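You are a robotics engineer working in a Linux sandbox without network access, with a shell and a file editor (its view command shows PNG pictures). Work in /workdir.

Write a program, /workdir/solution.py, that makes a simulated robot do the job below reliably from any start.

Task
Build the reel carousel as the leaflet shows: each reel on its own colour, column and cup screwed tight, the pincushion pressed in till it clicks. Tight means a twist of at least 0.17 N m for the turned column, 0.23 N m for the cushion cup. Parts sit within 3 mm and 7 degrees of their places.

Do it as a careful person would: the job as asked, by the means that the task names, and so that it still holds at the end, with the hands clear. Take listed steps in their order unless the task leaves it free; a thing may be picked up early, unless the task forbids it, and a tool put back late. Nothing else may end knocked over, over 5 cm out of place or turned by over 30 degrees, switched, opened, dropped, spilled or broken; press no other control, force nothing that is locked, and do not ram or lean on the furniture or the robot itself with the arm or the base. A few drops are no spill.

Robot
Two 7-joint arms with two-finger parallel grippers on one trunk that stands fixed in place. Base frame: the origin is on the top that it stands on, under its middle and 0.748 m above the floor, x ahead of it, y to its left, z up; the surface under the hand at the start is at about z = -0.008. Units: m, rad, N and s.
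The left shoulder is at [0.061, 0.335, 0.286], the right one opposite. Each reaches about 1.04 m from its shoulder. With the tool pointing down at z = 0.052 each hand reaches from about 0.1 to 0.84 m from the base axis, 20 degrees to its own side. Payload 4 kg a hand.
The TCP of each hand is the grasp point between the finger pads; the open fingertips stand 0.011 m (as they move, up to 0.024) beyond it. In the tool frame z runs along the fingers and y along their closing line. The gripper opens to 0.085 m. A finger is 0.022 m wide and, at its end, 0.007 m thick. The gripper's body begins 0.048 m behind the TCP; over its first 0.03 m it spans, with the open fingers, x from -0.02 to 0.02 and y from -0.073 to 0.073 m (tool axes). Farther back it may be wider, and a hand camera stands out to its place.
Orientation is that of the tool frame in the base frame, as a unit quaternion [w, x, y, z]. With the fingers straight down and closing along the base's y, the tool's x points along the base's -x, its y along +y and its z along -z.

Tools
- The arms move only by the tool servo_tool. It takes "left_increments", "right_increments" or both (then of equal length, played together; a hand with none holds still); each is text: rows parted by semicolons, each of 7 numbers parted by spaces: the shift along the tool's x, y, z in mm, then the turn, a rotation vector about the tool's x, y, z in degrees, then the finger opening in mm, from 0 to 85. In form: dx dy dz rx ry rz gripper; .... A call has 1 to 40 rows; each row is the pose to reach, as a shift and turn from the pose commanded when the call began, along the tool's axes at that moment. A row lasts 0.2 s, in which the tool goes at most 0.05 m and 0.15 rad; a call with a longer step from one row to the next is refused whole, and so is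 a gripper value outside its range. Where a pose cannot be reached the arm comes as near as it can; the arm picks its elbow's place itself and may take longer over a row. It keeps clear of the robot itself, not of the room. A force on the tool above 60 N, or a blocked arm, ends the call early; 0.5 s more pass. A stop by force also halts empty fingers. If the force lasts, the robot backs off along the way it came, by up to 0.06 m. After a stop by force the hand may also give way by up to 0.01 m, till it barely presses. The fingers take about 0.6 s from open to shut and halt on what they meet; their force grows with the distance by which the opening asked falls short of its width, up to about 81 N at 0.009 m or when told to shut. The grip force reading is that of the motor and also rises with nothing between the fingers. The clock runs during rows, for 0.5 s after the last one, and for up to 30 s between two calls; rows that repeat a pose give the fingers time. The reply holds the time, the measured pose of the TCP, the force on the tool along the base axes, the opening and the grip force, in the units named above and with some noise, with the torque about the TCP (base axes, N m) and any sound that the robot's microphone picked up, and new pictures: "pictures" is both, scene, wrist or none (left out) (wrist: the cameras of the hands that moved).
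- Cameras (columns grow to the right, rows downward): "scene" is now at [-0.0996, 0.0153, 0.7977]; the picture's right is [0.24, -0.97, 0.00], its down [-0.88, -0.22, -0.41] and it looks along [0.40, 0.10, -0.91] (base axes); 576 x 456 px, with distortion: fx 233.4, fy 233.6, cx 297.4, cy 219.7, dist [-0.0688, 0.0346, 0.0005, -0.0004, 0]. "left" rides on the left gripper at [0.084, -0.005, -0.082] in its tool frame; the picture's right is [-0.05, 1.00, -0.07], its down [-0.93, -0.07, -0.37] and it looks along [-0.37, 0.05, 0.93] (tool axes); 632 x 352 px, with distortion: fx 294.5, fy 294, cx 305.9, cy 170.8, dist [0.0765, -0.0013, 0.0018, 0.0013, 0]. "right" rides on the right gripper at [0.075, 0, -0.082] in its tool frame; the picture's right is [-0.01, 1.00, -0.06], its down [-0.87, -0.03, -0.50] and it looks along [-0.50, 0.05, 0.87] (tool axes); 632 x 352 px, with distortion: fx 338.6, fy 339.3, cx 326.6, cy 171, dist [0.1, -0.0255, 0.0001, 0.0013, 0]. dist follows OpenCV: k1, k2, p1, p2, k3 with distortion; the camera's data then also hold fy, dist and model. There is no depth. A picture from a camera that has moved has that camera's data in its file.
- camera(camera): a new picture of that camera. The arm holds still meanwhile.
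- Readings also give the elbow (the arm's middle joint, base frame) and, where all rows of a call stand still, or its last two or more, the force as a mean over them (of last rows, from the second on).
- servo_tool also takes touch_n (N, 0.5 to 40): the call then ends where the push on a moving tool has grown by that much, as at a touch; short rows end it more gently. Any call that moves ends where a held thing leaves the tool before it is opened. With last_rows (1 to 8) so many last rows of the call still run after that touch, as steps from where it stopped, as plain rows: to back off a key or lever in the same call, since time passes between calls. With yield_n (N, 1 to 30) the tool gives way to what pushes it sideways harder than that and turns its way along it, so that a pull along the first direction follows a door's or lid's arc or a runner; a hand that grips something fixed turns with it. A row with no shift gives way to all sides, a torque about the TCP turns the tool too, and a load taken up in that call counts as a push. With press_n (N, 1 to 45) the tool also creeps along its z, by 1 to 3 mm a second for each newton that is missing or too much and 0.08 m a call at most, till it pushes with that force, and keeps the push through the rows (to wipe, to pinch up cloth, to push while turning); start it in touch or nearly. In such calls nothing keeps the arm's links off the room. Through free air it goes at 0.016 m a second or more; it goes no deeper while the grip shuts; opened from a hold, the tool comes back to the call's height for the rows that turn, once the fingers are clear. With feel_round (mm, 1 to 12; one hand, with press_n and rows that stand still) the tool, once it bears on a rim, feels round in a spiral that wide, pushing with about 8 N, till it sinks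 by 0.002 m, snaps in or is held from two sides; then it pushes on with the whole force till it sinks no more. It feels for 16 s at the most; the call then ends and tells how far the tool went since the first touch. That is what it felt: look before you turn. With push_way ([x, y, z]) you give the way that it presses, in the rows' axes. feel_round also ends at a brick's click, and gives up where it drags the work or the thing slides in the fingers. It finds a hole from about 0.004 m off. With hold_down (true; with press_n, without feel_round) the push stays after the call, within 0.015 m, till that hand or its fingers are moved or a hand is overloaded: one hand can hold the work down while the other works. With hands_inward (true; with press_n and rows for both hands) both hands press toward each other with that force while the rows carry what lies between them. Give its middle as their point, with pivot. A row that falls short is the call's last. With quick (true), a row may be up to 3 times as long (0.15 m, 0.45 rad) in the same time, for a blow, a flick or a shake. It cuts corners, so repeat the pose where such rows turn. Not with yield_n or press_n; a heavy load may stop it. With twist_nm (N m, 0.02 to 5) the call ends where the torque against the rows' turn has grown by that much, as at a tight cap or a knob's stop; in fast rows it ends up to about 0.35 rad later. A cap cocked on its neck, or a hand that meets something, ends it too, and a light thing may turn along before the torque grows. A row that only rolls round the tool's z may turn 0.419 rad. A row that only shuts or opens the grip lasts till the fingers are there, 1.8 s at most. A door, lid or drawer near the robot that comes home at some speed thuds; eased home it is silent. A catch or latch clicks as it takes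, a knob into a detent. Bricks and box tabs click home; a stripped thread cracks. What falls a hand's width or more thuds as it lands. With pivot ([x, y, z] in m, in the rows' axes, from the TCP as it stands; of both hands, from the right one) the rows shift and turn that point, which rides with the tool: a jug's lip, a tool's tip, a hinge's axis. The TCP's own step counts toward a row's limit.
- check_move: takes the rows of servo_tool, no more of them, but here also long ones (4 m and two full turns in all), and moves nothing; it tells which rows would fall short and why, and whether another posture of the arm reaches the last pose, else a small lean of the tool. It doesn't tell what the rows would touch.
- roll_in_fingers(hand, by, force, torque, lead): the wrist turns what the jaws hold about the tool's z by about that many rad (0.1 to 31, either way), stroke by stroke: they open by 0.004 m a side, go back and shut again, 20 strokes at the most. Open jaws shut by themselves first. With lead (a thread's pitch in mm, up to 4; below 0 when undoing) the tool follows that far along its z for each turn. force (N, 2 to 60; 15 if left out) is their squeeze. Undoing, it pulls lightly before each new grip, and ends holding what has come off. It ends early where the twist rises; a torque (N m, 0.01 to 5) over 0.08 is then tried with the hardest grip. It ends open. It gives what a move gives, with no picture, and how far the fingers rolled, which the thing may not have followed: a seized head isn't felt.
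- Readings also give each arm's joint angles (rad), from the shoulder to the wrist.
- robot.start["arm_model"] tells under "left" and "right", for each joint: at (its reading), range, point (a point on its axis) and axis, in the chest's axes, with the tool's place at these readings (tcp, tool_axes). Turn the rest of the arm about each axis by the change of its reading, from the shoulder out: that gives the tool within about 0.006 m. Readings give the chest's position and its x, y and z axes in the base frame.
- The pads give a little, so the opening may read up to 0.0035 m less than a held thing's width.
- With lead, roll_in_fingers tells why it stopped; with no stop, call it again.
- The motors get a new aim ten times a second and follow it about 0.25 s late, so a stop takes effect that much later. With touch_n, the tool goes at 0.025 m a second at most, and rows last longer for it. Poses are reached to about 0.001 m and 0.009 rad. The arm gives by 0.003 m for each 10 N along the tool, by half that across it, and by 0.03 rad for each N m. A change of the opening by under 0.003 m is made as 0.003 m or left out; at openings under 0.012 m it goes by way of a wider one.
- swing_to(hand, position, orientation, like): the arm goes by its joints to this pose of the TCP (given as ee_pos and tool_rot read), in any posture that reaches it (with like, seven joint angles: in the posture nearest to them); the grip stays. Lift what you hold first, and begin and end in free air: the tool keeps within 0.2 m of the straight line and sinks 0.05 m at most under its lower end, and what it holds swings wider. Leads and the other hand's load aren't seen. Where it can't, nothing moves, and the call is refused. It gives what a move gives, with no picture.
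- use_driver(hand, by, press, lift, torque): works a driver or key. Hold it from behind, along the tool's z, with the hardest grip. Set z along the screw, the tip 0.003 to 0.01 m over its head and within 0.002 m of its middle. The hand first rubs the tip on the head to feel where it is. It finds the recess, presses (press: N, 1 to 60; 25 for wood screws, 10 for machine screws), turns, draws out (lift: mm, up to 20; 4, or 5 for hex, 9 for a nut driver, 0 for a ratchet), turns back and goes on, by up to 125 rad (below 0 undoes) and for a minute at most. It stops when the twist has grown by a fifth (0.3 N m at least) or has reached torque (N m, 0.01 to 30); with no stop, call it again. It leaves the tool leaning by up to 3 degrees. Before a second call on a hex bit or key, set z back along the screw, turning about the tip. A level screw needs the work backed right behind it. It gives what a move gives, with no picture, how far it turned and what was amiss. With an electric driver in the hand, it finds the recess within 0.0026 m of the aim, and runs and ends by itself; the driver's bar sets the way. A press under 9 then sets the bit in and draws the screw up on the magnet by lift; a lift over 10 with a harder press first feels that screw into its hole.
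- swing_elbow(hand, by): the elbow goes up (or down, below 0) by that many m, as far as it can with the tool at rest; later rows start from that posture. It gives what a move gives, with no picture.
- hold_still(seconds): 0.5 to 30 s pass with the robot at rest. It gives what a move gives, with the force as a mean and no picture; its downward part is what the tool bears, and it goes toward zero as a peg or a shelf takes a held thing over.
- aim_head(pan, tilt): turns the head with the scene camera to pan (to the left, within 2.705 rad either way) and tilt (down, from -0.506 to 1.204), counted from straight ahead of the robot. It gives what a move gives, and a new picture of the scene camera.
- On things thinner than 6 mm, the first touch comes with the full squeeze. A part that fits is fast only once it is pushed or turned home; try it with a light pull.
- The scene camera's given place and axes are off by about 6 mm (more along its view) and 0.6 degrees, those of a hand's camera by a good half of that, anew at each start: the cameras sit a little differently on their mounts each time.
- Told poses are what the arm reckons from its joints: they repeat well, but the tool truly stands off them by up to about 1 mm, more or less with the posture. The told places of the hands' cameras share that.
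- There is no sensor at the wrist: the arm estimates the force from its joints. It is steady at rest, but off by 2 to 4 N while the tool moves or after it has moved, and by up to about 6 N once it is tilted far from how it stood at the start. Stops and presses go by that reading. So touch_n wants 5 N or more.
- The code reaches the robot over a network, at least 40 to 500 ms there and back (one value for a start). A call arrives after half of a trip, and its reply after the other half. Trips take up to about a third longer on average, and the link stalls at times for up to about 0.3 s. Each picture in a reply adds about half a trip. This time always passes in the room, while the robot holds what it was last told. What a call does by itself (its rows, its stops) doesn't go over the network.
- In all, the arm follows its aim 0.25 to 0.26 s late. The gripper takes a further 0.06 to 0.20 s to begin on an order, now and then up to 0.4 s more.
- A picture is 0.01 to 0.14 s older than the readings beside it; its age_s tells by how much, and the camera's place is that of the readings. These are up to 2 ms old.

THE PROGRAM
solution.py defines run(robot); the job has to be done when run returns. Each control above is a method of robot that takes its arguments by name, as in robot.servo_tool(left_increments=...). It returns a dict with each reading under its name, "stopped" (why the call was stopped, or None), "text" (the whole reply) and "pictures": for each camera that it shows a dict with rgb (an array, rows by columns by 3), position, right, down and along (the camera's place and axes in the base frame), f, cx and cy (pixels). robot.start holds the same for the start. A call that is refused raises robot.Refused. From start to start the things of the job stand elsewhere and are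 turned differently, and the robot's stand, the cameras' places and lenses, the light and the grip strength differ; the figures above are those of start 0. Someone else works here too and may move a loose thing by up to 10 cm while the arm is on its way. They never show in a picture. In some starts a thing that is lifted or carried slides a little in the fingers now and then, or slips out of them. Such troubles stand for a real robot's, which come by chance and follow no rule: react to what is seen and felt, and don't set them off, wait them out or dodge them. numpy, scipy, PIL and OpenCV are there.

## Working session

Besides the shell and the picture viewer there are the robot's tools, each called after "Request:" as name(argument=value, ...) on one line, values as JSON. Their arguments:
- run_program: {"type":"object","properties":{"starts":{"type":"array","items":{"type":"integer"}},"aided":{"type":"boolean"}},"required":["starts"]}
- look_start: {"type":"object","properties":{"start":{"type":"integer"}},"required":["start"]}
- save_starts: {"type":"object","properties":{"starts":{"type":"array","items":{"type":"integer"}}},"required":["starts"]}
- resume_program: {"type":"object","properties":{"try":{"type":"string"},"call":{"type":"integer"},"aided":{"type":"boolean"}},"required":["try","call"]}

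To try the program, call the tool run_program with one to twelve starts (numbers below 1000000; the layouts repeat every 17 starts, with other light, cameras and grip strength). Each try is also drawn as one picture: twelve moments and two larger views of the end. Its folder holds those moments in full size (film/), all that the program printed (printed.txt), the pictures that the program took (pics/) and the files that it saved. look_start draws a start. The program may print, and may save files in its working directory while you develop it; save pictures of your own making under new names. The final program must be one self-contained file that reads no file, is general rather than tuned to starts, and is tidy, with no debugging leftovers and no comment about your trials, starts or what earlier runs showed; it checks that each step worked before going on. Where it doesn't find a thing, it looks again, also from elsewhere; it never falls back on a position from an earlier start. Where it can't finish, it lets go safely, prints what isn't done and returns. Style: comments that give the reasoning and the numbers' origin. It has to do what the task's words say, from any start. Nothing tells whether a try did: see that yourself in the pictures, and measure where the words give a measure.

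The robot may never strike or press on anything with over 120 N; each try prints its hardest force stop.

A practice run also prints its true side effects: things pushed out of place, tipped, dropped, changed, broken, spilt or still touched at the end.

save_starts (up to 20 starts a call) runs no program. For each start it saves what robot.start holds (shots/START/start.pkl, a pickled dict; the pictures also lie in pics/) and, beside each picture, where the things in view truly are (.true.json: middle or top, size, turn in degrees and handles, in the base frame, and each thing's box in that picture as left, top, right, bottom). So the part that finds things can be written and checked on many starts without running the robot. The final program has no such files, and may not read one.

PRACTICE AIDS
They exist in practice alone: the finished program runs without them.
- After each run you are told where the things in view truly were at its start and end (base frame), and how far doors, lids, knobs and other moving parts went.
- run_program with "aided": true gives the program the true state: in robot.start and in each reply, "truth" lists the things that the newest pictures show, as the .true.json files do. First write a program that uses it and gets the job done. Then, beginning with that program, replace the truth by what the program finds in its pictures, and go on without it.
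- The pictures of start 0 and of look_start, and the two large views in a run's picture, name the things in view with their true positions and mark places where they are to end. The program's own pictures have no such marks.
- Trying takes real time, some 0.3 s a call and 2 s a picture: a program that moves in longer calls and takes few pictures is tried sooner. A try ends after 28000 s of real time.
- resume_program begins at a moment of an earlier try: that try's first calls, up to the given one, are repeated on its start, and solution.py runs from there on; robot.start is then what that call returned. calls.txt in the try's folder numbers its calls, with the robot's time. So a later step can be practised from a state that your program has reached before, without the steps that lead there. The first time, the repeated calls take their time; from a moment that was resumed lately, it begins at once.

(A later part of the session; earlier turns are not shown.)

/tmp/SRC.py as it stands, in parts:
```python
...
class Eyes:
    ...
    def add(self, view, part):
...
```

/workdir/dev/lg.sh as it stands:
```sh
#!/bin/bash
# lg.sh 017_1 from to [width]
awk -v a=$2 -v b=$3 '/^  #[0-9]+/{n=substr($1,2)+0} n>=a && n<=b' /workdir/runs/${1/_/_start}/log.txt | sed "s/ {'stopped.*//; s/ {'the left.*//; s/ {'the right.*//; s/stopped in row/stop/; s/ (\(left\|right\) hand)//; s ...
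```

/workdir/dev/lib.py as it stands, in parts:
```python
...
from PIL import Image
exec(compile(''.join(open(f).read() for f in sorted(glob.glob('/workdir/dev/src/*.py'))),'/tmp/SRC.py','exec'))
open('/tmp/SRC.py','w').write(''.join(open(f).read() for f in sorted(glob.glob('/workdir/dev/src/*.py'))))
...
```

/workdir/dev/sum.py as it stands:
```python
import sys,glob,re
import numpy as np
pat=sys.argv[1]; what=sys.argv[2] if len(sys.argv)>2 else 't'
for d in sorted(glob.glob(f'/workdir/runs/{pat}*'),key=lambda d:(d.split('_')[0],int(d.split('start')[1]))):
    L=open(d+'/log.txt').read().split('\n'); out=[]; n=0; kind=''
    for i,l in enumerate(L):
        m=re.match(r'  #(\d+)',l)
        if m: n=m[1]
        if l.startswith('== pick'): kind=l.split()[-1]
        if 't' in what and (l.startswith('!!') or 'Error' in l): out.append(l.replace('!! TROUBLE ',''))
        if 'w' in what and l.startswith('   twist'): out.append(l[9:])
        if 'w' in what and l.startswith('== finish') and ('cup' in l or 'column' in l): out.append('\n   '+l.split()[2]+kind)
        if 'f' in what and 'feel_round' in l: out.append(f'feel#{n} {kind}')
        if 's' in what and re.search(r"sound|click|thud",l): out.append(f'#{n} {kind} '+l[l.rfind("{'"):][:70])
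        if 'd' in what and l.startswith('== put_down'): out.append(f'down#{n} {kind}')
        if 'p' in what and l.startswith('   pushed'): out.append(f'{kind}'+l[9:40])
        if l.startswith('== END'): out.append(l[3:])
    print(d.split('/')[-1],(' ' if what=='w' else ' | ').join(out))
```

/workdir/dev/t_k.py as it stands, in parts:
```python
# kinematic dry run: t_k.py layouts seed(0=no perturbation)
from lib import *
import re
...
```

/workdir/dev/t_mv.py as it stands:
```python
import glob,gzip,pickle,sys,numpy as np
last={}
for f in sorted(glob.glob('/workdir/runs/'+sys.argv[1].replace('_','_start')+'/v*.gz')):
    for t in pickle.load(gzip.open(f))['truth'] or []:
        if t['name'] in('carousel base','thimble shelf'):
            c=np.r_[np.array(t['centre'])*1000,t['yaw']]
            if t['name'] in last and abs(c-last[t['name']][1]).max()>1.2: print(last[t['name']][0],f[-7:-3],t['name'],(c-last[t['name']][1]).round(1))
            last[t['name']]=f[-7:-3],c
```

```bash
cd /workdir/dev; cat t_k.py; sed 's#/workdir/dev/src/#/workdir/dev/src_035/#g' lib.py > lib_old.py; sed 's/from lib import/from lib_old import/' t_k.py > t_k_old.py; OMP_NUM_THREADS=1 python3 t_k_old.py "[13]" "[0,1]" 2>&1 | tail -3 | cut -c1-200;  OMP_NUM_THREADS=1 python3 t_k.py "[13]" "[1,2,3]" 2>&1 | tail -3 | cut -c1-200
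```

```text
# kinematic dry run: t_k.py layouts seed(0=no perturbation)
from lib import *
import re
Part.doubtful=False; Eyes.arm=None
def state(L):
    d=sorted(glob.glob('/workdir/runs/0[12]?_start%d'%L))
    for d in d[::-1]:
        m=os.path.exists(d+'/log.txt') and re.search(r'== pick #(\d+) \S+ column',open(d+'/log.txt').read())
        if m: return undump(d+'/s%04d.gz'%int(m[1]))
import os
def setpose(j,arm,p):
    R=j.link.readings; h=arm.hand
    R[h+'_ee_pos']=p.at; R[h+'_tool_rot']=np.roll(Rotation.from_matrix(p.axes).as_quat(),1); R[h+'_elbow']=posture(h,p)[0]; R[h+'_width']=arm.opening
def dry(L,seed,v=False):
    j=state(L); T0=time.time()
    if not j: return
    for a in j.mover.arms.values(): a.bumps=[]; a.dazzled=False
    j.mover.dice=np.random.default_rng(0); rng=np.random.default_rng(seed); notes=[]; rows=[0]
    def play(arm,poses,rest=0,**k): setpose(j,arm,poses[-1]); rows[0]+=len(poses)
    Arm.play=play
    def route(s,arm,goal,g,f=Mover.route0):
        t=time.time(); r=f(s,arm,goal,g); t=time.time()-t
        if t>1 or min(g(p)[3] for p in r)<0.004: notes.append('slow%.0fs/%s'%(t,[(k,int(x*1000)) for k,x in enumerate(np.min([g(p) for p in r],0)) if x<.015]))
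        return r
    Mover.route=route
    for a in j.mover.arms.values(): setpose(j,a,j.mover.rest_pose(a))
    for kind in JOINTS:
        moved=False
        for part in j.eyes.loose(kind):
            if seed and not (kind is DOWEL and moved):
                grp=j.eyes.loose(HOLDER,DOWEL) if kind is DOWEL else [part]; moved=True
                for _ in range(50):
                    d=level(rng.random()*7)*0.1*rng.random()**.5; T=turn_z(rng.normal()*(0.2 if kind is DOWEL else 2)); c=grp[0].middle
                    new=[p.carried(c+d-T@c,T) for p in grp]; B=new[0].balls()
                    if min(cylinder_gap(B,cylinders_of(p for p in j.parts if p not in grp)),j.room.thing_gap(B),j.room.wall_gap(B),gap(B,np.vstack([MAST,*map(stand_balls,SIDE)])))>0.02 and j.room.top[j.room.index(B)].all():
                        for p,q in zip(grp,new): p.become(q)
                        break
            part.doubtful=not part.plumb
            try:
                for k in range(4):
                    seat=j.seat_for(part); where='%s%s y%.0f'%(kind.name,part.middle[:2].round(2),np.degrees(bearing(part.axis)))
                    arm,pose=j.planner.grasp(part,seat); arm.opening=opening_for(part)
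                    g=j.mover.gauge(arm,arm.opening,skip=[part])(pose).min()
                    if g<0.004: notes.append('tight%.0f %s'%(g*1000,where))
                    j.mover.travel(arm,pose.shifted(headroom(part)*UP)); arm.load=part.held(pose.at,pose.axes); j.parts.remove(part)
                    p2,spot=j.planner.delivery(arm,seat); cost=j.planner.way_in(arm,arm.load,spot)[0]
                    if v: print(where,arm.hand,'h%.2f l%.2f'%pose[1:],'%.1f'%cost,p2 and 'l%.2f'%p2.lean)
                    if not spot.seated:
                        j.mover.travel(arm,p2.shifted(0.03*UP))
                        part=arm.load.carried(p2.at,p2.axes); arm.load=None; j.parts.append(part); part.doubtful=not part.plumb
                        if kind is not COLUMN or k: notes.append('down '+kind.name)
                    else:
                        if cost>6: notes.append('cost%.0f %s'%(cost,kind.name))
                        j.mover.travel(arm,p2.shifted((JOINTS[kind].way*seat.size+0.016)*UP)); arm.load=None; setpose(j,arm,p2.shifted(headroom(seat)*UP)); break
                else: raise Trouble('loop')
            except Trouble as e:
                notes.append('FAIL '+where+': '+str(e)); arm=None
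                for a in j.mover.arms.values(): a.load=None; setpose(j,a,j.mover.rest_pose(a))
                if part in j.parts: j.parts.remove(part)
            j.parts.append(seat)
    print(L,seed,'%.0f'%(time.time()-T0),*notes,sep=' | ',flush=True)
Mover.route0=Mover.route; Mover.unwind_shoulder=Mover.square_up=lambda *a:0
if __name__=='__main__':
  for seed in eval(sys.argv[2]):
    for L in eval(sys.argv[1]): dry(L,seed,len(sys.argv)>3)
13 | 0 | 13 | down column | FAIL thimble[0.63 0.23] y0: there is no room to handle the thimble
13 | 1 | 10
13 | 1 | 11
13 | 2 | 9
13 | 3 | 13 | down column
```

Request:
run_program(starts=[234,235,236,237,249,251], aided=true)

```text
start 234: the program ran to its end; ended at 1017 s after 594 calls; force stops 0; side effects: none; picture: runs/044_start234/film.png
truly, at the start (base frame, m): carousel base middle [0.419, 0.018, 0.014], turned 76.0 degrees; red cotton reel middle [0.193, 0.009, 0.018], turned 111.0 degrees; blue cotton reel middle [0.487, -0.207, 0.018], turned 118.0 degrees; green cotton reel middle [0.328, -0.171, 0.018], turned -135.0 degrees; white cotton reel middle [0.216, -0.355, 0.018], turned 28.0 degrees; purple cotton reel middle [0.41, -0.204, 0.018], turned -29.0 degrees; black cotton reel middle [0.255, -0.095, 0.018], turned 171.0 degrees; thimble shelf middle [0.413, 0.25, 0.009], turned 34.0 degrees; steel thimble middle [0.347, -0.353, 0.009], turned 131.0 degrees; steel thimble middle [0.427, -0.371, 0.009], turned 5.0 degrees; turned column middle [0.205, 0.349, 0.014], turned -170.0 degrees; cushion cup middle [0.196, -0.127, 0.01], turned -170.0 degrees; red pincushion middle [0.446, -0.145, 0.015], turned 175.0 degrees; sail cross middle [0.56, -0.476, 0.039], turned -51.0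 degrees; mill roof middle [0.328, -0.446, 0.035], turned -67.0 degrees; sail holder middle [0.56, -0.476, 0.02], turned -51.0 degrees
truly, at the end (base frame, m): carousel base middle [0.418, 0.02, 0.014], turned 62.0 degrees; reel dowel middle [0.45, -0.032, 0.034], turned 80.0 degrees; red cotton reel middle [0.446, 0.073, 0.038], turned 143.0 degrees; reel dowel middle [0.388, -0.035, 0.034], turned -91.0 degrees; blue cotton reel middle [0.386, 0.072, 0.038], turned 92.0 degrees; reel dowel middle [0.356, 0.018, 0.034], turned 62.0 degrees; green cotton reel middle [0.356, 0.019, 0.038], turned 169.0 degrees; white cotton reel middle [0.389, -0.035, 0.038], turned -135.0 degrees; purple cotton reel middle [0.45, -0.032, 0.038], turned 4.0 degrees; black cotton reel middle [0.479, 0.022, 0.038], turned 170.0 degrees; thimble shelf middle [0.418, 0.019, 0.118], turned 62.0 degrees; steel thimble middle [0.437, 0.054, 0.127], turned 116.0 degrees; steel thimble middle [0.4, -0.015, 0.127], turned 155.0 degrees; turned column middle [0.418, 0.02, 0.077], turned 75.0 degrees; cushion cup middle [0.418, 0.02, 0.139], turned -24.0 degrees; red pincushion middle [0.418, 0.02, 0.161], turned 85.0 degrees

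start 235: the program ran to its end; ended at 1697 s after 757 calls; force stops 0; side effects: none; picture: runs/044_start235/film.png
truly, at the start (base frame, m): carousel base middle [0.176, 0.527, 0.008], turned -72.0 degrees; reel dowel middle [0.165, 0.981, 0.029], turned -125.0 degrees; red cotton reel middle [0.339, 0.502, 0.012], turned 9.0 degrees; reel dowel middle [0.178, 0.943, 0.029], turned 120.0 degrees; blue cotton reel middle [0.392, 0.433, 0.012], turned -26.0 degrees; reel dowel middle [0.192, 0.905, 0.029], turned 120.0 degrees; green cotton reel middle [0.259, 0.311, 0.012], turned 11.0 degrees; reel dowel middle [0.206, 0.867, 0.029], turned 3.0 degrees; white cotton reel middle [0.319, 0.324, 0.012], turned 168.0 degrees; reel dowel middle [0.219, 0.829, 0.029], turned 145.0 degrees; purple cotton reel middle [0.307, 0.779, 0.012], turned 81.0 degrees; reel dowel middle [0.233, 0.791, 0.029], turned -84.0 degrees; black cotton reel middle [0.34, 0.413, 0.012], turned 66.0 degrees; thimble shelf middle [0.454, 1.001, 0.002], turned -23.0 degrees; steel thimble middle [0.478, 0.271, 0.003], turned -109.0 degrees; steel thimble middle [0.453, 0.384, 0.003], turned 35.0 degrees
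truly, at the end (base frame, m): carousel base middle [0.175, 0.53, 0.008], turned -70.0 degrees; reel dowel middle [0.241, 0.519, 0.029], turned -81.0 degrees; red cotton reel middle [0.199, 0.467, 0.034], turned -35.0 degrees; reel dowel middle [0.198, 0.467, 0.029], turned -74.0 degrees; blue cotton reel middle [0.241, 0.519, 0.034], turned -26.0 degrees; green cotton reel middle [0.219, 0.582, 0.034], turned 57.0 degrees; white cotton reel middle [0.152, 0.593, 0.034], turned -115.0 degrees; purple cotton reel middle [0.11, 0.542, 0.034], turned 128.0 degrees; reel dowel middle [0.218, 0.582, 0.029], turned -98.0 degrees; black cotton reel middle [0.132, 0.479, 0.034], turned 142.0 degrees; thimble shelf middle [0.175, 0.531, 0.12], turned 110.0 degrees; steel thimble middle [0.189, 0.491, 0.13], turned -114.0 degrees; turned column middle [0.175, 0.53, 0.076], turned 128.0 degrees

start 236: the program ran to its end; ended at 1054 s after 605 calls; force stops 0; side effects: none; picture: runs/044_start236/film.png
truly, at the start (base frame, m): carousel base middle [0.353, -0.031, 0.008], turned -47.0 degrees; red cotton reel middle [0.359, -0.311, 0.012], turned 72.0 degrees; blue cotton reel middle [0.183, -0.178, 0.012], turned -100.0 degrees; green cotton reel middle [0.123, 0.054, 0.012], turned 84.0 degrees; white cotton reel middle [0.504, -0.423, 0.012], turned -74.0 degrees; purple cotton reel middle [0.393, -0.209, 0.012], turned -36.0 degrees; black cotton reel middle [0.326, -0.451, 0.012], turned -12.0 degrees; thimble shelf middle [0.549, 0.238, 0.001], turned 153.0 degrees; steel thimble middle [0.149, -0.314, 0.003], turned 36.0 degrees; steel thimble middle [0.305, -0.301, 0.003], turned -51.0 degrees; turned column middle [0.297, 0.215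, 0.007], turned 79.0 degrees; cushion cup middle [0.245, -0.38, 0.004], turned -22.0 degrees; red pincushion middle [0.344, -0.249, 0.008], turned 85.0 degrees; leaflet middle [0.612, -0.095, 0.123], turned -105.0 degrees; sail cross middle [0.295, -0.589, 0.034], turned -134.0 degrees; sail holder middle [0.295, -0.589, 0.013], turned -134.0 degrees
truly, at the end (base frame, m): carousel base middle [0.357, -0.029, 0.008], turned -54.0 degrees; reel dowel middle [0.397, -0.084, 0.029], turned -94.0 degrees; red cotton reel middle [0.396, -0.083, 0.034], turned 102.0 degrees; reel dowel middle [0.329, -0.09, 0.029], turned 93.0 degrees; blue cotton reel middle [0.425, -0.021, 0.034], turned -110.0 degrees; reel dowel middle [0.289, -0.036, 0.029], turned 102.0 degrees; green cotton reel middle [0.383, 0.032, 0.034], turned 86.0 degrees; white cotton reel middle [0.317, 0.027, 0.034], turned -13.0 degrees; purple cotton reel middle [0.29, -0.036, 0.034], turned -64.0 degrees; black cotton reel middle [0.33, -0.09, 0.034], turned 158.0 degrees; thimble shelf middle [0.356, -0.029, 0.121], turned 127.0 degrees; steel thimble middle [0.33, 0.005, 0.13], turned -172.0 degrees; steel thimble middle [0.382, -0.063, 0.13], turned -51.0 degrees; turned column middle [0.357, -0.029, 0.076], turned 101.0 degrees; cushion cup middle [0.357, -0.029, 0.144], turned -24.0 degrees; red pincushion middle [0.357, -0.029, 0.168], turned -18.0 degrees

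start 237: the program ran to its end; ended at 1112 s after 551 calls; force stops 0; side effects: none; picture: runs/044_start237/film.png
truly, at the start (base frame, m): carousel base middle [0.308, 0.262, 0.01], turned -99.0 degrees; red cotton reel middle [0.381, 0.096, 0.014], turned -175.0 degrees; blue cotton reel middle [0.372, -0.031, 0.014], turned 21.0 degrees; reel dowel middle [0.362, 0.556, 0.033], turned 136.0 degrees; green cotton reel middle [0.494, 0.139, 0.014], turned -93.0 degrees; reel dowel middle [0.372, 0.514, 0.033], turned -153.0 degrees; white cotton reel middle [0.284, -0.01, 0.014], turned 10.0 degrees; reel dowel middle [0.382, 0.472, 0.033], turned 8.0 degrees; purple cotton reel middle [0.461, 0.233, 0.014], turned 103.0 degrees; reel dowel middle [0.392, 0.43, 0.033], turned 177.0 degrees; black cotton reel middle [0.118, 0.186, 0.014], turned 20.0 degrees; thimble shelf middle [0.052, 0.49, 0.004], turned -160.0 degrees; steel thimble middle [0.121, 0.006, 0.005], turned -76.0 degrees; steel thimble middle [0.204, 0.141, 0.005], turned -46.0 degrees; turned column middle [0.478, 0.385, 0.01], turned 95.0 degrees; cushion cup middle [0.496, 0.0, 0.006], turned 124.0 degrees
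truly, at the end (base frame, m): carousel base middle [0.301, 0.267, 0.01], turned -101.0 degrees; reel dowel middle [0.355, 0.221, 0.033], turned -52.0 degrees; red cotton reel middle [0.287, 0.197, 0.038], turned -160.0 degrees; reel dowel middle [0.288, 0.197, 0.033], turned 126.0 degrees; blue cotton reel middle [0.355, 0.22, 0.038], turned 21.0 degrees; green cotton reel middle [0.369, 0.292, 0.038], turned -92.0 degrees; white cotton reel middle [0.315, 0.338, 0.038], turned -124.0 degrees; purple cotton reel middle [0.248, 0.314, 0.038], turned -77.0 degrees; reel dowel middle [0.369, 0.29, 0.033], turned -80.0 degrees; black cotton reel middle [0.234, 0.244, 0.038], turned -84.0 degrees; thimble shelf middle [0.301, 0.267, 0.13], turned 79.0 degrees; steel thimble middle [0.292, 0.223, 0.14], turned 178.0 degrees; steel thimble middle [0.31, 0.311, 0.14], turned 44.0 degrees; turned column middle [0.301, 0.267, 0.083], turned -28.0 degrees; cushion cup middle [0.301, 0.267, 0.154], turned -65.0 degrees; red pincushion middle [0.301, 0.267, 0.18], turned 87.0 degrees

start 249: the program ran to its end; ended at 1175 s after 609 calls; force stops 0; side effects: none; picture: runs/044_start249/film.png
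truly, at the start (base frame, m): carousel base middle [0.338, 0.082, 0.009], turned -96.0 degrees; red cotton reel middle [0.579, -0.199, 0.012], turned -179.0 degrees; blue cotton reel middle [0.347, -0.14, 0.012], turned -130.0 degrees; green cotton reel middle [0.389, -0.079, 0.012], turned 108.0 degrees; white cotton reel middle [0.623, -0.139, 0.012], turned 109.0 degrees; purple cotton reel middle [0.301, -0.248, 0.012], turned 74.0 degrees; black cotton reel middle [0.17, -0.001, 0.012], turned -2.0 degrees; thimble shelf middle [0.35, 0.312, 0.003], turned 116.0 degrees; steel thimble middle [0.347, -0.293, 0.004], turned -62.0 degrees; steel thimble middle [0.47, -0.056, 0.004], turned 121.0 degrees; turned column middle [0.0, 0.181, 0.008], turned -135.0 degrees; cushion cup middle [0.157, -0.301, 0.005], turned 138.0 degrees; red pincushion middle [0.528, -0.132, 0.009], turned 95.0 degrees; sail cross middle [0.48, -0.389, 0.039], turned -68.0 degrees; sail holder middle [0.48, -0.389, 0.017], turned -68.0 degrees; leaflet middle [0.57, 0.144, 0.126], turned -75.0 degrees
truly, at the end (base frame, m): carousel base middle [0.281, 0.139, 0.008], turned -36.0 degrees; reel dowel middle [0.339, 0.165, 0.028], turned 135.0 degrees; red cotton reel middle [0.333, 0.103, 0.033], turned -178.0 degrees; reel dowel middle [0.332, 0.103, 0.028], turned 132.0 degrees; blue cotton reel middle [0.339, 0.166, 0.033], turned -90.0 degrees; reel dowel middle [0.275, 0.077, 0.028], turned 130.0 degrees; green cotton reel middle [0.287, 0.202, 0.033], turned -168.0 degrees; white cotton reel middle [0.23, 0.175, 0.033], turned -107.0 degrees; purple cotton reel middle [0.224, 0.114, 0.033], turned -143.0 degrees; black cotton reel middle [0.276, 0.077, 0.033], turned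 -38.0 degrees; thimble shelf middle [0.281, 0.14, 0.114], turned -36.0 degrees; steel thimble middle [0.248, 0.163, 0.123], turned 73.0 degrees; steel thimble middle [0.313, 0.116, 0.123], turned -163.0 degrees; cushion cup middle [0.281, 0.139, 0.135], turned 12.0 degrees; red pincushion middle [0.281, 0.139, 0.158], turned 156.0 degrees

start 251: the program ran to its end; ended at 1313 s after 660 calls; force stops 0; side effects: none; picture: runs/044_start251/film.png
truly, at the start (base frame, m): carousel base middle [0.419, 0.018, 0.014], turned 76.0 degrees; red cotton reel middle [0.193, 0.009, 0.018], turned 111.0 degrees; blue cotton reel middle [0.487, -0.207, 0.018], turned 118.0 degrees; green cotton reel middle [0.328, -0.171, 0.018], turned -135.0 degrees; white cotton reel middle [0.216, -0.355, 0.018], turned 28.0 degrees; purple cotton reel middle [0.41, -0.204, 0.018], turned -29.0 degrees; black cotton reel middle [0.255, -0.095, 0.018], turned 171.0 degrees; thimble shelf middle [0.413, 0.25, 0.009], turned 34.0 degrees; steel thimble middle [0.347, -0.353, 0.009], turned 131.0 degrees; steel thimble middle [0.427, -0.371, 0.009], turned 5.0 degrees; turned column middle [0.205, 0.349, 0.014], turned -170.0 degrees; cushion cup middle [0.196, -0.127, 0.01], turned -170.0 degrees; red pincushion middle [0.446, -0.145, 0.015], turned 175.0 degrees; sail cross middle [0.56, -0.476, 0.039], turned -51.0 degrees; mill roof middle [0.328, -0.446, 0.035], turned -67.0 degrees; sail holder middle [0.56, -0.476, 0.02], turned -51.0 degrees
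truly, at the end (base frame, m): carousel base middle [0.418, 0.021, 0.014], turned 51.0 degrees; reel dowel middle [0.44, -0.037, 0.034], turned 109.0 degrees; red cotton reel middle [0.458, 0.068, 0.038], turned -117.0 degrees; reel dowel middle [0.379, -0.027, 0.034], turned -99.0 degrees; blue cotton reel middle [0.397, 0.078, 0.038], turned -1.0 degrees; reel dowel middle [0.357, 0.031, 0.034], turned 53.0 degrees; green cotton reel middle [0.357, 0.031, 0.038], turned -137.0 degrees; white cotton reel middle [0.38, -0.028, 0.038], turned -137.0 degrees; purple cotton reel middle [0.441, -0.037, 0.038], turned -61.0 degrees; black cotton reel middle [0.479, 0.011, 0.038], turned 78.0 degrees; thimble shelf middle [0.419, 0.02, 0.118], turned 51.0 degrees; steel thimble middle [0.443, 0.051, 0.127], turned 176.0 degrees; steel thimble middle [0.395, -0.011, 0.127], turned -55.0 degrees; turned column middle [0.418, 0.021, 0.077], turned -86.0 degrees; cushion cup middle [0.418, 0.021, 0.139], turned -4.0 degrees; red pincushion middle [0.418, 0.021, 0.161], turned -47.0 degrees
```

```bash
cd /workdir; python3 dev/sum.py 044 tfdp; grep -l leant runs/044*/log.txt; tail -qn2 runs/044*/log.txt | grep -v END
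```

```text
044_start234 #69 in confirm: the column is not where it was | down#85 column | down#113 column | #287 in confirm: the reel is not where it was | !! SKIP reel 4 | feel#410 cup | pincushion -1.1 clicks 1 | END #594 t1017 cpu95
044_start235 down#92 column | feel#189 dowel | feel#206 dowel | feel#239 dowel | !! SKIP dowel 5 | !! SKIP reel 5 | feel#572 cup | pincushion -0.7 clicks 1 | END #757 t1697 cpu193
044_start236 down#75 column | #304 in confirm: the reel is not where it was | !! SKIP reel 4 | #378 in pick: left hand out of reach, approached as far as the arm can: row 10 (row 10: the arm would meet the other arm; short by 0.008 m and 0.017 rad) | down#386 cup | pincushion -0.4 clicks 1 | #563 in deliver: the left hand was stopped on its way: stopped in row 21 (left hand): the held thing left the tool; the commanded pose is now the measured one | #576 in examine: two views of the reel don't agree | END #605 t1054 cpu86
044_start237 down#60 column | feel#199 dowel | dowel 0.5 clicks 0 | !! SKIP reel 5 | pincushion -1.5 clicks 1 | END #551 t1112 cpu64
044_start249 down#78 column | #100 in sight_base: the base was not where it had been | #180 in pick: right hand out of reach, approached as far as the arm can: row 7 (row 7: the arm would meet the other arm; short by 0.008 m and 0.0 rad) | #182 in pick: right hand out of reach, approached as far as the arm can: row 2 (row 2: the arm would meet the other arm; short by 0.0 m and 0.122 rad) | !! SKIP reel 4 | down#371 cup | #373 in put_down: the left hand was stopped on its way: stopped in row 13 (left hand): the held thing left the tool; the commanded pose is now the measured one | pincushion -1.1 clicks 1 | #502 in pick: the fingers don't hold the thimble | down#520 thimble | END #609 t1175 cpu126
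044_start251 down#98 column | down#120 column | feel#263 dowel | feel#309 dowel | #320 in deliver: the right hand was stopped on its way: stopped in row 11 (right hand): the held thing left the tool; the commanded pose is now the measured one | !! SKIP reel 4 | feel#465 cup | #546 in confirm: the pincushion is not where it was | pincushion -0.5 clicks 1 | END #660 t1313 cpu106
The carousel is built.
The carousel is built.
The carousel is built.
The carousel is built.
The carousel is built.
The carousel is built.
```

```bash
cd /workdir; ls runs | tail -7; for d in runs/044_*; do echo -n "$d: "; awk '/^== review/{r=1;next} /^== /{r=0} r&&/presence/{printf "%s:%s ",substr($2,1,1),substr($3,2)}' $d/log.txt; echo -n " minL "; grep -o ' L-\?[0-9.]*' $d/log.txt | tr -d ' L' | sort -n | head -1; done; cd dev; for s in 234 235 236 237 249 251; do echo "-- $s review at $(grep '^== review' ../runs/044_start$s/log.txt)"; python3 t_mv.py 044_$s | tail -3; done
```

```text
043_start226
044_start234
044_start235
044_start236
044_start237
044_start249
044_start251
runs/044_start234: t:0.74 t:0.83 r:0.84 r:0.66 r:0.90 r:0.73 r:0.90 r:0.33 r:0.17 d:0.49  minL 0.12
runs/044_start235: t:0.90 t:0.74 r:0.18 r:0.15 r:0.84 r:0.82 r:0.81 r:0.73 r:0.78 d:-0.12 d:-0.09  minL 0.28
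runs/044_start236: t:0.90 t:0.63 r:0.66 r:0.81 r:0.80 r:0.88 r:0.63 r:0.05 r:0.17 r:0.18 d:0.79  minL 0.12
runs/044_start237: t:0.96 t:0.71 r:0.57 r:0.72 r:0.82 r:0.76 r:0.65 r:0.08 r:0.08 r:0.12 d:0.66  minL 0.15
runs/044_start249: t:0.81 t:0.87 r:0.74 r:0.86 r:0.74 r:0.55 r:0.74 r:0.36 r:0.27 d:0.72  minL 0.14
runs/044_start251: t:0.92 t:0.70 r:0.77 r:0.81 r:0.71 r:0.74 r:0.80 r:0.19 r:-0.08 d:0.60  minL 0.07
-- 234 review at == review #547 t954
0406 0415 thimble shelf [-2.  0.  0. -1.]
0415 0487 carousel base [1. 1. 0. 4.]
0415 0487 thimble shelf [1. 0. 0. 4.]
-- 235 review at == review #692 t1596
0549 0556 thimble shelf [  2.  -1. -45.   1.]
0568 0577 carousel base [-1.  2.  0.  1.]
0568 0577 thimble shelf [-2.  1.  0.  1.]
-- 236 review at == review #528 t921
0401 0409 carousel base [3. 4. 0. 0.]
0401 0409 thimble shelf [3. 4. 0. 0.]
0409 0464 thimble shelf [0. 0. 0. 2.]
-- 237 review at == review #506 t1045
0195 0203 carousel base [-7.  5.  0.  0.]
0361 0369 thimble shelf [ 248. -222.  174.  238.]
0369 0376 thimble shelf [  1.  -1. -48.   0.]
-- 249 review at == review #569 t1114
0352 0359 thimble shelf [ -1.   1. -44.   0.]
0404 0461 carousel base [ 9. -3.  0. 69.]
0404 0461 thimble shelf [ 8. -4.  0. 68.]
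-- 251 review at == review #612 t1230
0461 0470 thimble shelf [ 0.  0.  0. -4.]
0470 0542 carousel base [0. 1. 0. 2.]
0470 0542 thimble shelf [1. 1. 0. 2.]
```

```bash
cd /workdir; dev/lg.sh 044_236 374 383 230; echo; dev/lg.sh 044_249 176 188 230
```

```text
  #374 t666 l n6 {'press_n': 6} [352.6 -32.8 144.4] h-0.22 l0.00 F [-1.5, 2.9, 5.6] w28.3/0 g67 e0.01 L0.37 q0.5,0.1,-0.1 
  #375 t667 l n1  [352.5 -32.8 142.2] h-0.22 l0.01 F [-1.8, -0.8, -0.5] w40.8/41 g0 e0.01 L0.37 q0.5,0.1,-0.1 
  #376 t669 l n5  [352.  -32.8 193.6] h-0.22 l0.01 F [-0.1, 2.8, -2.1] w40.8/41 g0 e0.01 L0.36 q0.5,0.1,-0.1 
== finish #376 t669 shelf[352. -33. 121.]
  #377 picture left
  base [-0.  -0.2  0. ] dyaw0.000 yaw5.3 share0.32 m0.95  err[ 0.4 -0.2 -0.4] tilt0 carousel
   presence shelf m0.86 dz0 share0.84  err[ 0.4 -0.2 -0.1] tilt0 thimble
  seated shelf felt [-0.1  0.3  0.5] ('seen', [-0.1, 0.1, 0.2], 'yaw0.000', 'share0.83 m0.86')  err[ 0.4 -0.2 -0.1] tilt0 thimble 
== pick #377 t669 cup
  grasp cup[ 245. -379.    4.] left h5.50 l-0.20 cpu0.9
  #378 t673 l n14  [ 246.7 -370.4  159. ] h-0.78 l-0.19 F [-0.6, 1.9, -0.8] w54.9/55 g0 e0.00 L0.49 q1.0,0.0,0.1 left hand out of reach, approached as far as the arm can: row 10 (row 10: the arm would meet the other arm; short by 
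!! TROUBLE #378 in pick: left hand out of reach, approached as far as the arm can: row 10 (row 10: the arm would meet the other arm; short by 0.008 m and 0.017 rad)
  #379 t674 l n1  [ 246.5 -370.5  159.5] h-0.78 l-0.20 F [-2.0, 2.3, -1.9] w54.9/55 g0 e0.00 L0.49 q1.0,0.0,0.1 
Trying again: left hand out of reach, approached as far as the arm can: row 10 (row 10: the arm would meet the other arm; short by 0.008 m and 0.017 rad).
== pick #379 t674 cup
  grasp cup[ 245. -379.    4.] left h1.31 l0.20 cpu0.9
  #380 t679 l n20  [ 245.8 -376.1   71.8] h1.31 l0.20 F [0.9, 0.9, -1.2] w54.9/55 g0 e0.02 L0.47 q1.1,0.2,-0.3 
  #381 picture left
  confirm [-0.2 -0.5  0. ] m0.84 
  #382 t681 l n1  [ 245.5 -376.4   57.3] h1.31 l0.20 F [0.5, 0.9, -1.1] w54.9/55 g0 e0.02 L0.47 q1.1,0.2,-0.4 
  #383 t683 l n8 {'touch_n': 8} [ 245.6 -377.6   21.9] h1.31 l0.20 F [-0.7, 0.5, 0.1] w54.9/55 g0 e0.02 L0.47 q1.2,0.2,-0.4 

  #176 t382 r n6 {'press_n': 12} [331.2 158.3  60.5] h1.04 l-0.00 F [0.9, -1.3, 12.3] w7.7/0 g59 e0.05 L0.47 q0.8,0.3,-0.3 
  #177 t383 r n1  [330.2 156.9  58. ] h1.05 l0.00 F [1.1, 0.2, -1.2] w19.8/20 g0 e0.05 L0.47 q0.9,0.3,-0.3 
  #178 t385 r n5  [330.6 157.  105.3] h1.05 l0.01 F [1.4, 0.4, -1.9] w19.8/20 g0 e0.05 L0.48 q0.8,0.3,-0.3 
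== finish #178 t385 dowel[331. 159.  29.]
  #179 picture right
  base [0.2 0.3 0. ] dyaw-0.002 yaw15.9 share0.63 m0.97  err[-0.8  0.5  0.2] tilt0 carousel
   presence dowel m0.59 dz-1 share0.71  err[-1.5  0.7 -0. ] tilt0 reel
  seated dowel felt [1.1 1.1 0.6] ('seen', [-0.1, -0.8, -1.2], 'yaw-0.001', 'share0.72 m0.59')  err[-1.5  0.7 -0. ] tilt0 reel 
== pick #179 t385 dowel
  grasp dowel[201. 299.  29.] right h1.05 l-0.00 cpu0.2
  #180 t387 r n8  [206.4 294.2 108.2] h1.05 l-0.00 F [1.4, -1.1, -0.5] w19.8/20 g0 e0.04 L0.52 q1.0,0.3,-0.3 right hand out of reach, approached as far as the arm can: row 7 (row 7: the arm would meet the other arm; short by 0.008
!! TROUBLE #180 in pick: right hand out of reach, approached as far as the arm can: row 7 (row 7: the arm would meet the other arm; short by 0.008 m and 0.0 rad)
  #181 t388 r n2  [206.2 294.1 109.5] h1.05 l-0.00 F [2.0, -1.0, -1.3] w19.8/20 g0 e0.04 L0.52 q1.0,0.3,-0.3 right hand out of reach, approached as far as the arm can: row 1 (row 1: the arm would meet the other arm; short by 0.01 
Trying again: right hand out of reach, approached as far as the arm can: row 7 (row 7: the arm would meet the other arm; short by 0.008 m and 0.0 rad).
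== pick #181 t388 dowel
  grasp dowel[201. 299.  29.] right h5.24 l-0.00 cpu0.2
  #182 t390 r n19  [206.  294.2 109.3] h0.91 l-0.00 F [2.2, 1.2, -1.1] w19.8/20 g0 e0.04 L0.52 q1.0,0.4,-0.3 right hand out of reach, approached as far as the arm can: row 2 (row 2: the arm would meet the other arm; short by 0.0 m
!! TROUBLE #182 in pick: right hand out of reach, approached as far as the arm can: row 2 (row 2: the arm would meet the other arm; short by 0.0 m and 0.122 rad)
  #183 t390 r n2  [206.1 294.2 109.4] h0.91 l-0.00 F [2.2, 1.2, -1.1] w19.8/20 g0 e0.04 L0.52 q1.0,0.4,-0.3 right hand out of reach, approached as far as the arm can: row 1 (row 1: the arm would meet the other arm; short by 0.011 
Trying again: right hand out of reach, approached as far as the arm can: row 2 (row 2: the arm would meet the other arm; short by 0.0 m and 0.122 rad).
== pick #183 t390 dowel
  grasp dowel[201. 299.  29.] right h2.62 l-0.20 cpu0.3
  #184 t394 r n14  [203.4 297.8 111.4] h2.61 l-0.20 F [1.7, -0.3, -1.8] w19.8/20 g0 e0.03 L0.45 q0.9,-0.1,-0.1 
  #185 picture right
  confirm [-0.4  0.9  0. ] m0.68  err[-1.5  0.9  0.9] tilt0 reel
  #186 t395 r n1  [202.7 298.3  94.4] h2.62 l-0.20 F [1.8, -0.5, -1.1] w19.8/20 g0 e0.03 L0.44 q1.0,-0.1,-0.1 
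  #187 t397 r n7 {'touch_n': 8} [203.2 298.4  62.8] h2.62 l-0.20 F [1.1, 0.2, -1.2] w19.8/20 g0 e0.03 L0.44 q1.0,-0.1,-0.1 
  #188 t399 r n1  [203.2 298.5  63.1] h2.62 l-0.20 F [0.9, 0.0, -1.4] w7.7/0 g60 e0.03 L0.44 q1.0,-0.1,-0.1 
```

```bash
cd /workdir; awk '/^  #[0-9]+/{n=substr($1,2)+0} n>=428 && n<=464' runs/044_start249/log.txt | sed "s/stopped in row/stop/; s/ (\(left\|right\) hand)//; s/ e0.*q[-0-9.,]*//" | cut -c1-160; grep -h find_base runs/035_*/log.txt runs/044_*/log.txt | awk '{for(i=1;i<=NF;i++) if($i ~ /^dyaw/) printf "%.0f ", substr($i,5)*57.3}'
```

```text
  #428 t839 l n9  [272.3 142.6 153.5] h0.98 l-0.01 F [-0.6, 2.4, -1.7] Mz 0.07 w52.5/52 g0 
  #429 t840 l n1  [271.5 142.8 152. ] h0.97 l-0.00 F [-0.8, 1.1, -1.6] Mz 0.08 w52.5/52 g0 
  #430 t842 l n1  [271.6 142.6 152.7] h0.97 l0.00 F [-1.0, 1.3, -1.7] Mz -0.02 w39.7/0 g59 
  #431 t843 l n4 {'press_n': 10} [271.8 142.4 152.6] h0.97 l0.01 F [-3.2, 3.0, 10.9] Mz -0.02 w39.7/0 g60 
  #432 t847 l n12 {'twist_nm': 0.2} [272.6 141.8 152. ] h-2.53 l0.00 F [-1.0, 2.0, 10.2] Mz 0.04 w39.7/0 g60 
  #433 t849 l n1  [272.  142.5 151.7] h-2.53 l-0.00 F [1.9, 1.9, -0.5] Mz 0.04 w52.5/52 g0 
  #434 t852 l n9  [271.6 142.5 152.7] h0.98 l0.00 F [1.1, 0.2, -1.0] Mz -0.01 w52.5/52 g0 
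  #435 t853 l n1  [271.5 142.3 152.7] h0.98 l0.00 F [1.5, 0.7, -0.9] Mz 0.02 w52.5/52 g0 
  #436 t855 l n1  [271.3 142.4 151.8] h0.98 l0.00 F [1.1, 0.4, -0.4] Mz 0.02 w39.7/0 g60 
  #437 t856 l n4 {'press_n': 10} [272.4 142.2 151.8] h0.98 l0.00 F [-1.1, 1.7, 8.3] Mz 0.07 w39.7/0 g60 
  #438 t859 l n12 {'twist_nm': 0.2} [272.7 140.5 151.7] h-2.51 l-0.00 F [-0.1, 2.0, 9.6] Mz 0.25 w39.7/0 g59 
  #439 t861 l n1  [271.7 141.7 151.2] h-2.53 l-0.00 F [0.2, 1.4, -0.8] Mz -0.01 w52.5/52 g0 
  #440 t864 l n9  [271.9 141.6 151.4] h0.98 l0.00 F [1.2, 2.6, -1.7] Mz 0.04 w52.5/52 g0 
  #441 t865 l n1  [271.6 142.8 152.2] h0.97 l-0.00 F [1.0, 2.2, -1.7] Mz 0.04 w52.5/52 g0 
  #442 t867 l n1  [271.6 142.9 152.5] h0.97 l0.00 F [0.4, 2.7, -1.6] Mz 0.05 w39.7/0 g60 
  #443 t868 l n4 {'press_n': 10} [271.8 142.7 152.5] h0.97 l-0.00 F [-1.9, 4.5, 11.2] Mz 0.05 w39.7/0 g60 
  #444 t872 l n12 {'twist_nm': 0.2} [273.7 141.7 152.7] h-1.77 l-0.00 F [0.8, 2.1, -0.3] Mz -0.06 w39.7/0 g60ue grew by the amount asked; 
  #445 t874 l n1  [273.6 141.7 152.6] h-1.77 l-0.00 F [0.6, 1.5, -1.1] Mz -0.04 w51.8/52 g0 
  #446 t876 l n7  [273.  141.4 152.4] h0.98 l0.01 F [0.1, 1.0, -1.4] Mz 0.01 w51.8/52 g0 
  #447 t877 l n1  [272.8 142.7 152.5] h0.97 l-0.01 F [-0.1, 0.9, -0.7] Mz 0.03 w51.8/52 g0 
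  #448 t878 l n1  [271.9 142.6 152.5] h0.97 l-0.01 F [0.2, 1.2, -0.7] Mz -0.04 w39.7/0 g59 
  #449 t880 l n5 {'press_n': 20.72} [272.4 142.4 152.4] h0.97 l-0.01 F [-3.4, 3.4, 18.1] Mz -0.05 w39.7/0 g59 
  #450 t881 l n6 {'twist_nm': 0.31} [273.7 141.2 152.5] h0.94 l-0.00 F [-0.3, 2.4, 0.1] Mz -0.03 w39.7/0 g59ue grew by the amount asked; 
  #451 t883 l n5 {'press_n': 20.685} [274.1 140.9 152.5] h0.94 l-0.00 F [-3.6, 5.2, 21.0] Mz -0.02 w39.7/0 g59 
  #452 t884 l n6 {'twist_nm': 0.31} [275.9 140.6 152.5] h0.89 l-0.00 F [0.3, 3.8, -1.6] Mz -0.07 w39.7/0 g59ue grew by the amount asked; 
  #453 t886 l n5 {'press_n': 20.685} [276.5 140.  152.5] h0.89 l-0.00 F [-3.6, 6.3, 21.9] Mz -0.05 w39.7/0 g60 
  #454 t887 l n6 {'twist_nm': 0.31} [277.6 138.3 152.3] h0.86 l-0.00 F [-0.6, 3.1, -0.6] Mz -0.01 w39.7/0 g60ue grew by the amount asked; 
  #455 t889 l n5 {'press_n': 20.895} [278.2 137.9 152.5] h0.86 l-0.00 F [-4.0, 3.7, 19.0] Mz 0.0 w39.7/0 g60 
  #456 t890 l n6 {'twist_nm': 0.31} [279.9 137.9 152.4] h0.83 l-0.00 F [0.3, 2.1, -0.2] Mz -0.03 w39.7/0 g60ue grew by the amount asked; 
  #457 t891 l n1  [279.9 137.8 152.4] h0.83 l-0.00 F [0.8, 1.2, -1.0] Mz -0.03 w51.8/52 g0 
  #458 t893 l n5  [280.  137.6 199.7] h0.83 l-0.00 F [-0.2, 2.2, -1.2] Mz -0.1 w51.8/52 g0 
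  #459 t895 l n7  [291.5 139.9 227.1] h-0.07 l-0.00 F [-1.1, 2.4, -1.1] Mz -0.13 w85.1/85 g0 
  #460 t896 l n6  [300.1 141.3 246.8] h-0.72 l0.00 F [0.2, 1.5, -0.9] Mz 0.02 w85.1/85 g0 
  #461 picture left
  find_base [ 7.9 -3.2  0. ] dyaw1.198 red-36 [-35.0] cpu1.1
  #462 picture left
  base [ 0. -0.  0.] dyaw-0.001 yaw84.4 share0.38 m0.92  err[-1.2  0.9  1.2] tilt0 carousel
   presence shelf m0.84 dz0 share0.73  err[-0.2  0.9  0.6] tilt0 thimble
  seated shelf felt [0. 0. 0.] ('seen', [0.2, 0.1, 0.3], 'yaw0.001', 'share0.73 m0.84')  err[-0.2  0.9  0.6] tilt0 thimble 
  #463 picture left
  base [-0. -0.  0.] dyaw0.000 yaw84.5 share0.38 m0.92  err[-1.2  0.9  1.2] tilt0 carousel
   presence cup m0.87 dz-2 share1.00  err[-1.2  0.9  0.6] tilt0 cushion
  seated cup felt [0. 0. 0.] ('seen', [0.2, -0.1, -1.4], 'yaw-0.005', 'share1.00 m0.87')  err[-1.2  0.9  0.6] tilt0 cushion 
== pick #463 t896 pincushion
  grasp pincushion[ 528. -131.   10.] right h4.97 l0.60 cpu0.3
  #464 t901 l n7  [405.5 337.7 361.7] h-0.00 l0.00 F [0.7, 1.7, -1.8] Mz -0.04 w85.1/85 g0 
-4 1 1 -4 -9 -2 -2 0 -13 -8 -21 -15 -1 -0 -11 -0 -0 3 -0 0 5 1 -6 0 -13 4 0 -0 -8 1 -1 1 -0 -7 69 -23 2 
```

```bash
cd /workdir; cat dev/src/*.py > /tmp/final.py; awk 'length>108{print FILENAME":"FNR": "$0}' dev/src/*.py | sed 's#dev/src/##'; python3 - <<'EOF'
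import ast,re,collections
s=open('/tmp/final.py').read(); t=ast.parse(s)
words=collections.Counter(re.findall(r'[A-Za-z_]\w*',re.sub(r'#.*|""".*?"""','',re.sub(r'(?s)""".*?"""','',s))))
names=set()
for n in ast.walk(t):
    if isinstance(n,(ast.FunctionDef,ast.ClassDef)): names.add(n.name)
    if isinstance(n,ast.Name) and isinstance(n.ctx,ast.Store): names.add(n.id)
    if isinstance(n,ast.Attribute) and isinstance(n.ctx,ast.Store): names.add(n.attr)
    if isinstance(n,ast.alias): names.add(n.asname or n.name)
print('once:',[n for n in names if words[n]<2])
for f in ast.walk(t):
    if isinstance(f,ast.FunctionDef):
        st={n.id for n in ast.walk(f) if isinstance(n,ast.Name) and isinstance(n.ctx,ast.Store)}|{a.arg for a in f.args.args}
        ld={n.id for n in ast.walk(f) if isinstance(n,ast.Name) and isinstance(n.ctx,ast.Load)}
        u=st-ld-{'_'}
        if u: print(f.name,u)
st={n.attr for n in ast.walk(t) if isinstance(n,ast.Attribute) and isinstance(n.ctx,ast.Store)}; ld={n.attr for n in ast.walk(t) if isinstance(n,ast.Attribute) and isinstance(n.ctx,ast.Load)}
print('attr',st-ld)
EOF
grep -n "roll(" dev/src/*.py | grep -v np.roll; ls runs/044_start234 | grep -v gz
```

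```text
e_fit.py:117:         slopes = np.column_stack([(misfit(unknowns + step) - start) / 0.01 for step in 0.01 * np.eye(count)])
f_find.py:203:                 guesses.append((part.moved(view.axes[:, :2] @ steps[matches.argmax()] * pixel), matches.max()))
h_arm.py:208:         heights = np.r_[np.arange(usual, 0.48, 0.035), np.arange(usual, ends[:, 2].min() - 0.035, -0.035)[1:]]
h_arm.py:262:         reached = np.argmin([norm(pose.at - arm.at) + 0.1 * norm(pose.axes - arm.axes).sum() for pose in poses])
h_arm.py:277:                 self.link.call("swing_elbow", hand=arm.hand, by=float(elbow[2] - arm.reading("elbow")[2] + 0.02))
i_eyes.py:292:                        for (first, guesses), (second, _) in permutations(sightings, 2) if view in (first, second)]
j_plan.py:19:     lean = wrap(np.arctan2(seat.axis @ level(heading), seat.axis[2]) - np.arctan2(load.axis[0], -load.axis[2]))
j_plan.py:113:         return cheapest((self.strain(arm, gauge, pose, 0.03) + 8 * abs(pose.lean) + 2 * norm(pose.at - now.at)
j_plan.py:125:         ends = [part] + [part.moved(np.zeros(3), turn_by(np.pi * part.axes[:, 1]))] * (part.kind in (DOWEL, REEL))
j_plan.py:135:                 cost, pose = cheapest((self.strain(arm, gauge, pose, headroom(part)) + norm(pose.at - now.at)
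j_plan.py:136:                                        + 0.1 * abs(wrap(pose.heading - now.heading)), pose) for pose in poses)
j_plan.py:178:                        upright.moved(spot)) for tilt in part.kind.tilts if 0 < tilt < min(part.tilt + 0.1, 2)
k_job.py:284:             if norm(view.at - seat.middle) < 0.4 and Outline(view, seat, self.eyes.others(part)).share > 0.4:
k_job.py:330:                 arm.straight(arm.pose.shifted(self.aside(arm.load.carried(arm.at, arm.axes)) + 3 * MM * UP), 3 * MM)
k_job.py:414:     undone = [f"{KIT[kind] - job.count(kind)} x {kind.name}" for kind in JOINTS if job.count(kind) < KIT[kind]]
once: ['run']
sample {'self'}
back_off {'self'}
attr set()
dev/src/h_arm.py:94:    def roll(self, angle, lead=0.0, step=0.4, rest=0, **options):
dev/src/k_job.py:206:            arm.roll(self.planner.stroke(arm, seat)[1], PITCH)
dev/src/k_job.py:219:            if not self.arm.roll(0.2, PITCH, 0.04, twist_nm=TIGHT[kind] + 0.08):
dev/src/k_job.py:246:                snug = arm.roll(length, PITCH, 0.3, twist_nm=0.2)
dev/src/k_job.py:252:            arm.roll(-turned)
calls.txt
film
film.png
log.txt
pics
printed.txt
solution.py
```

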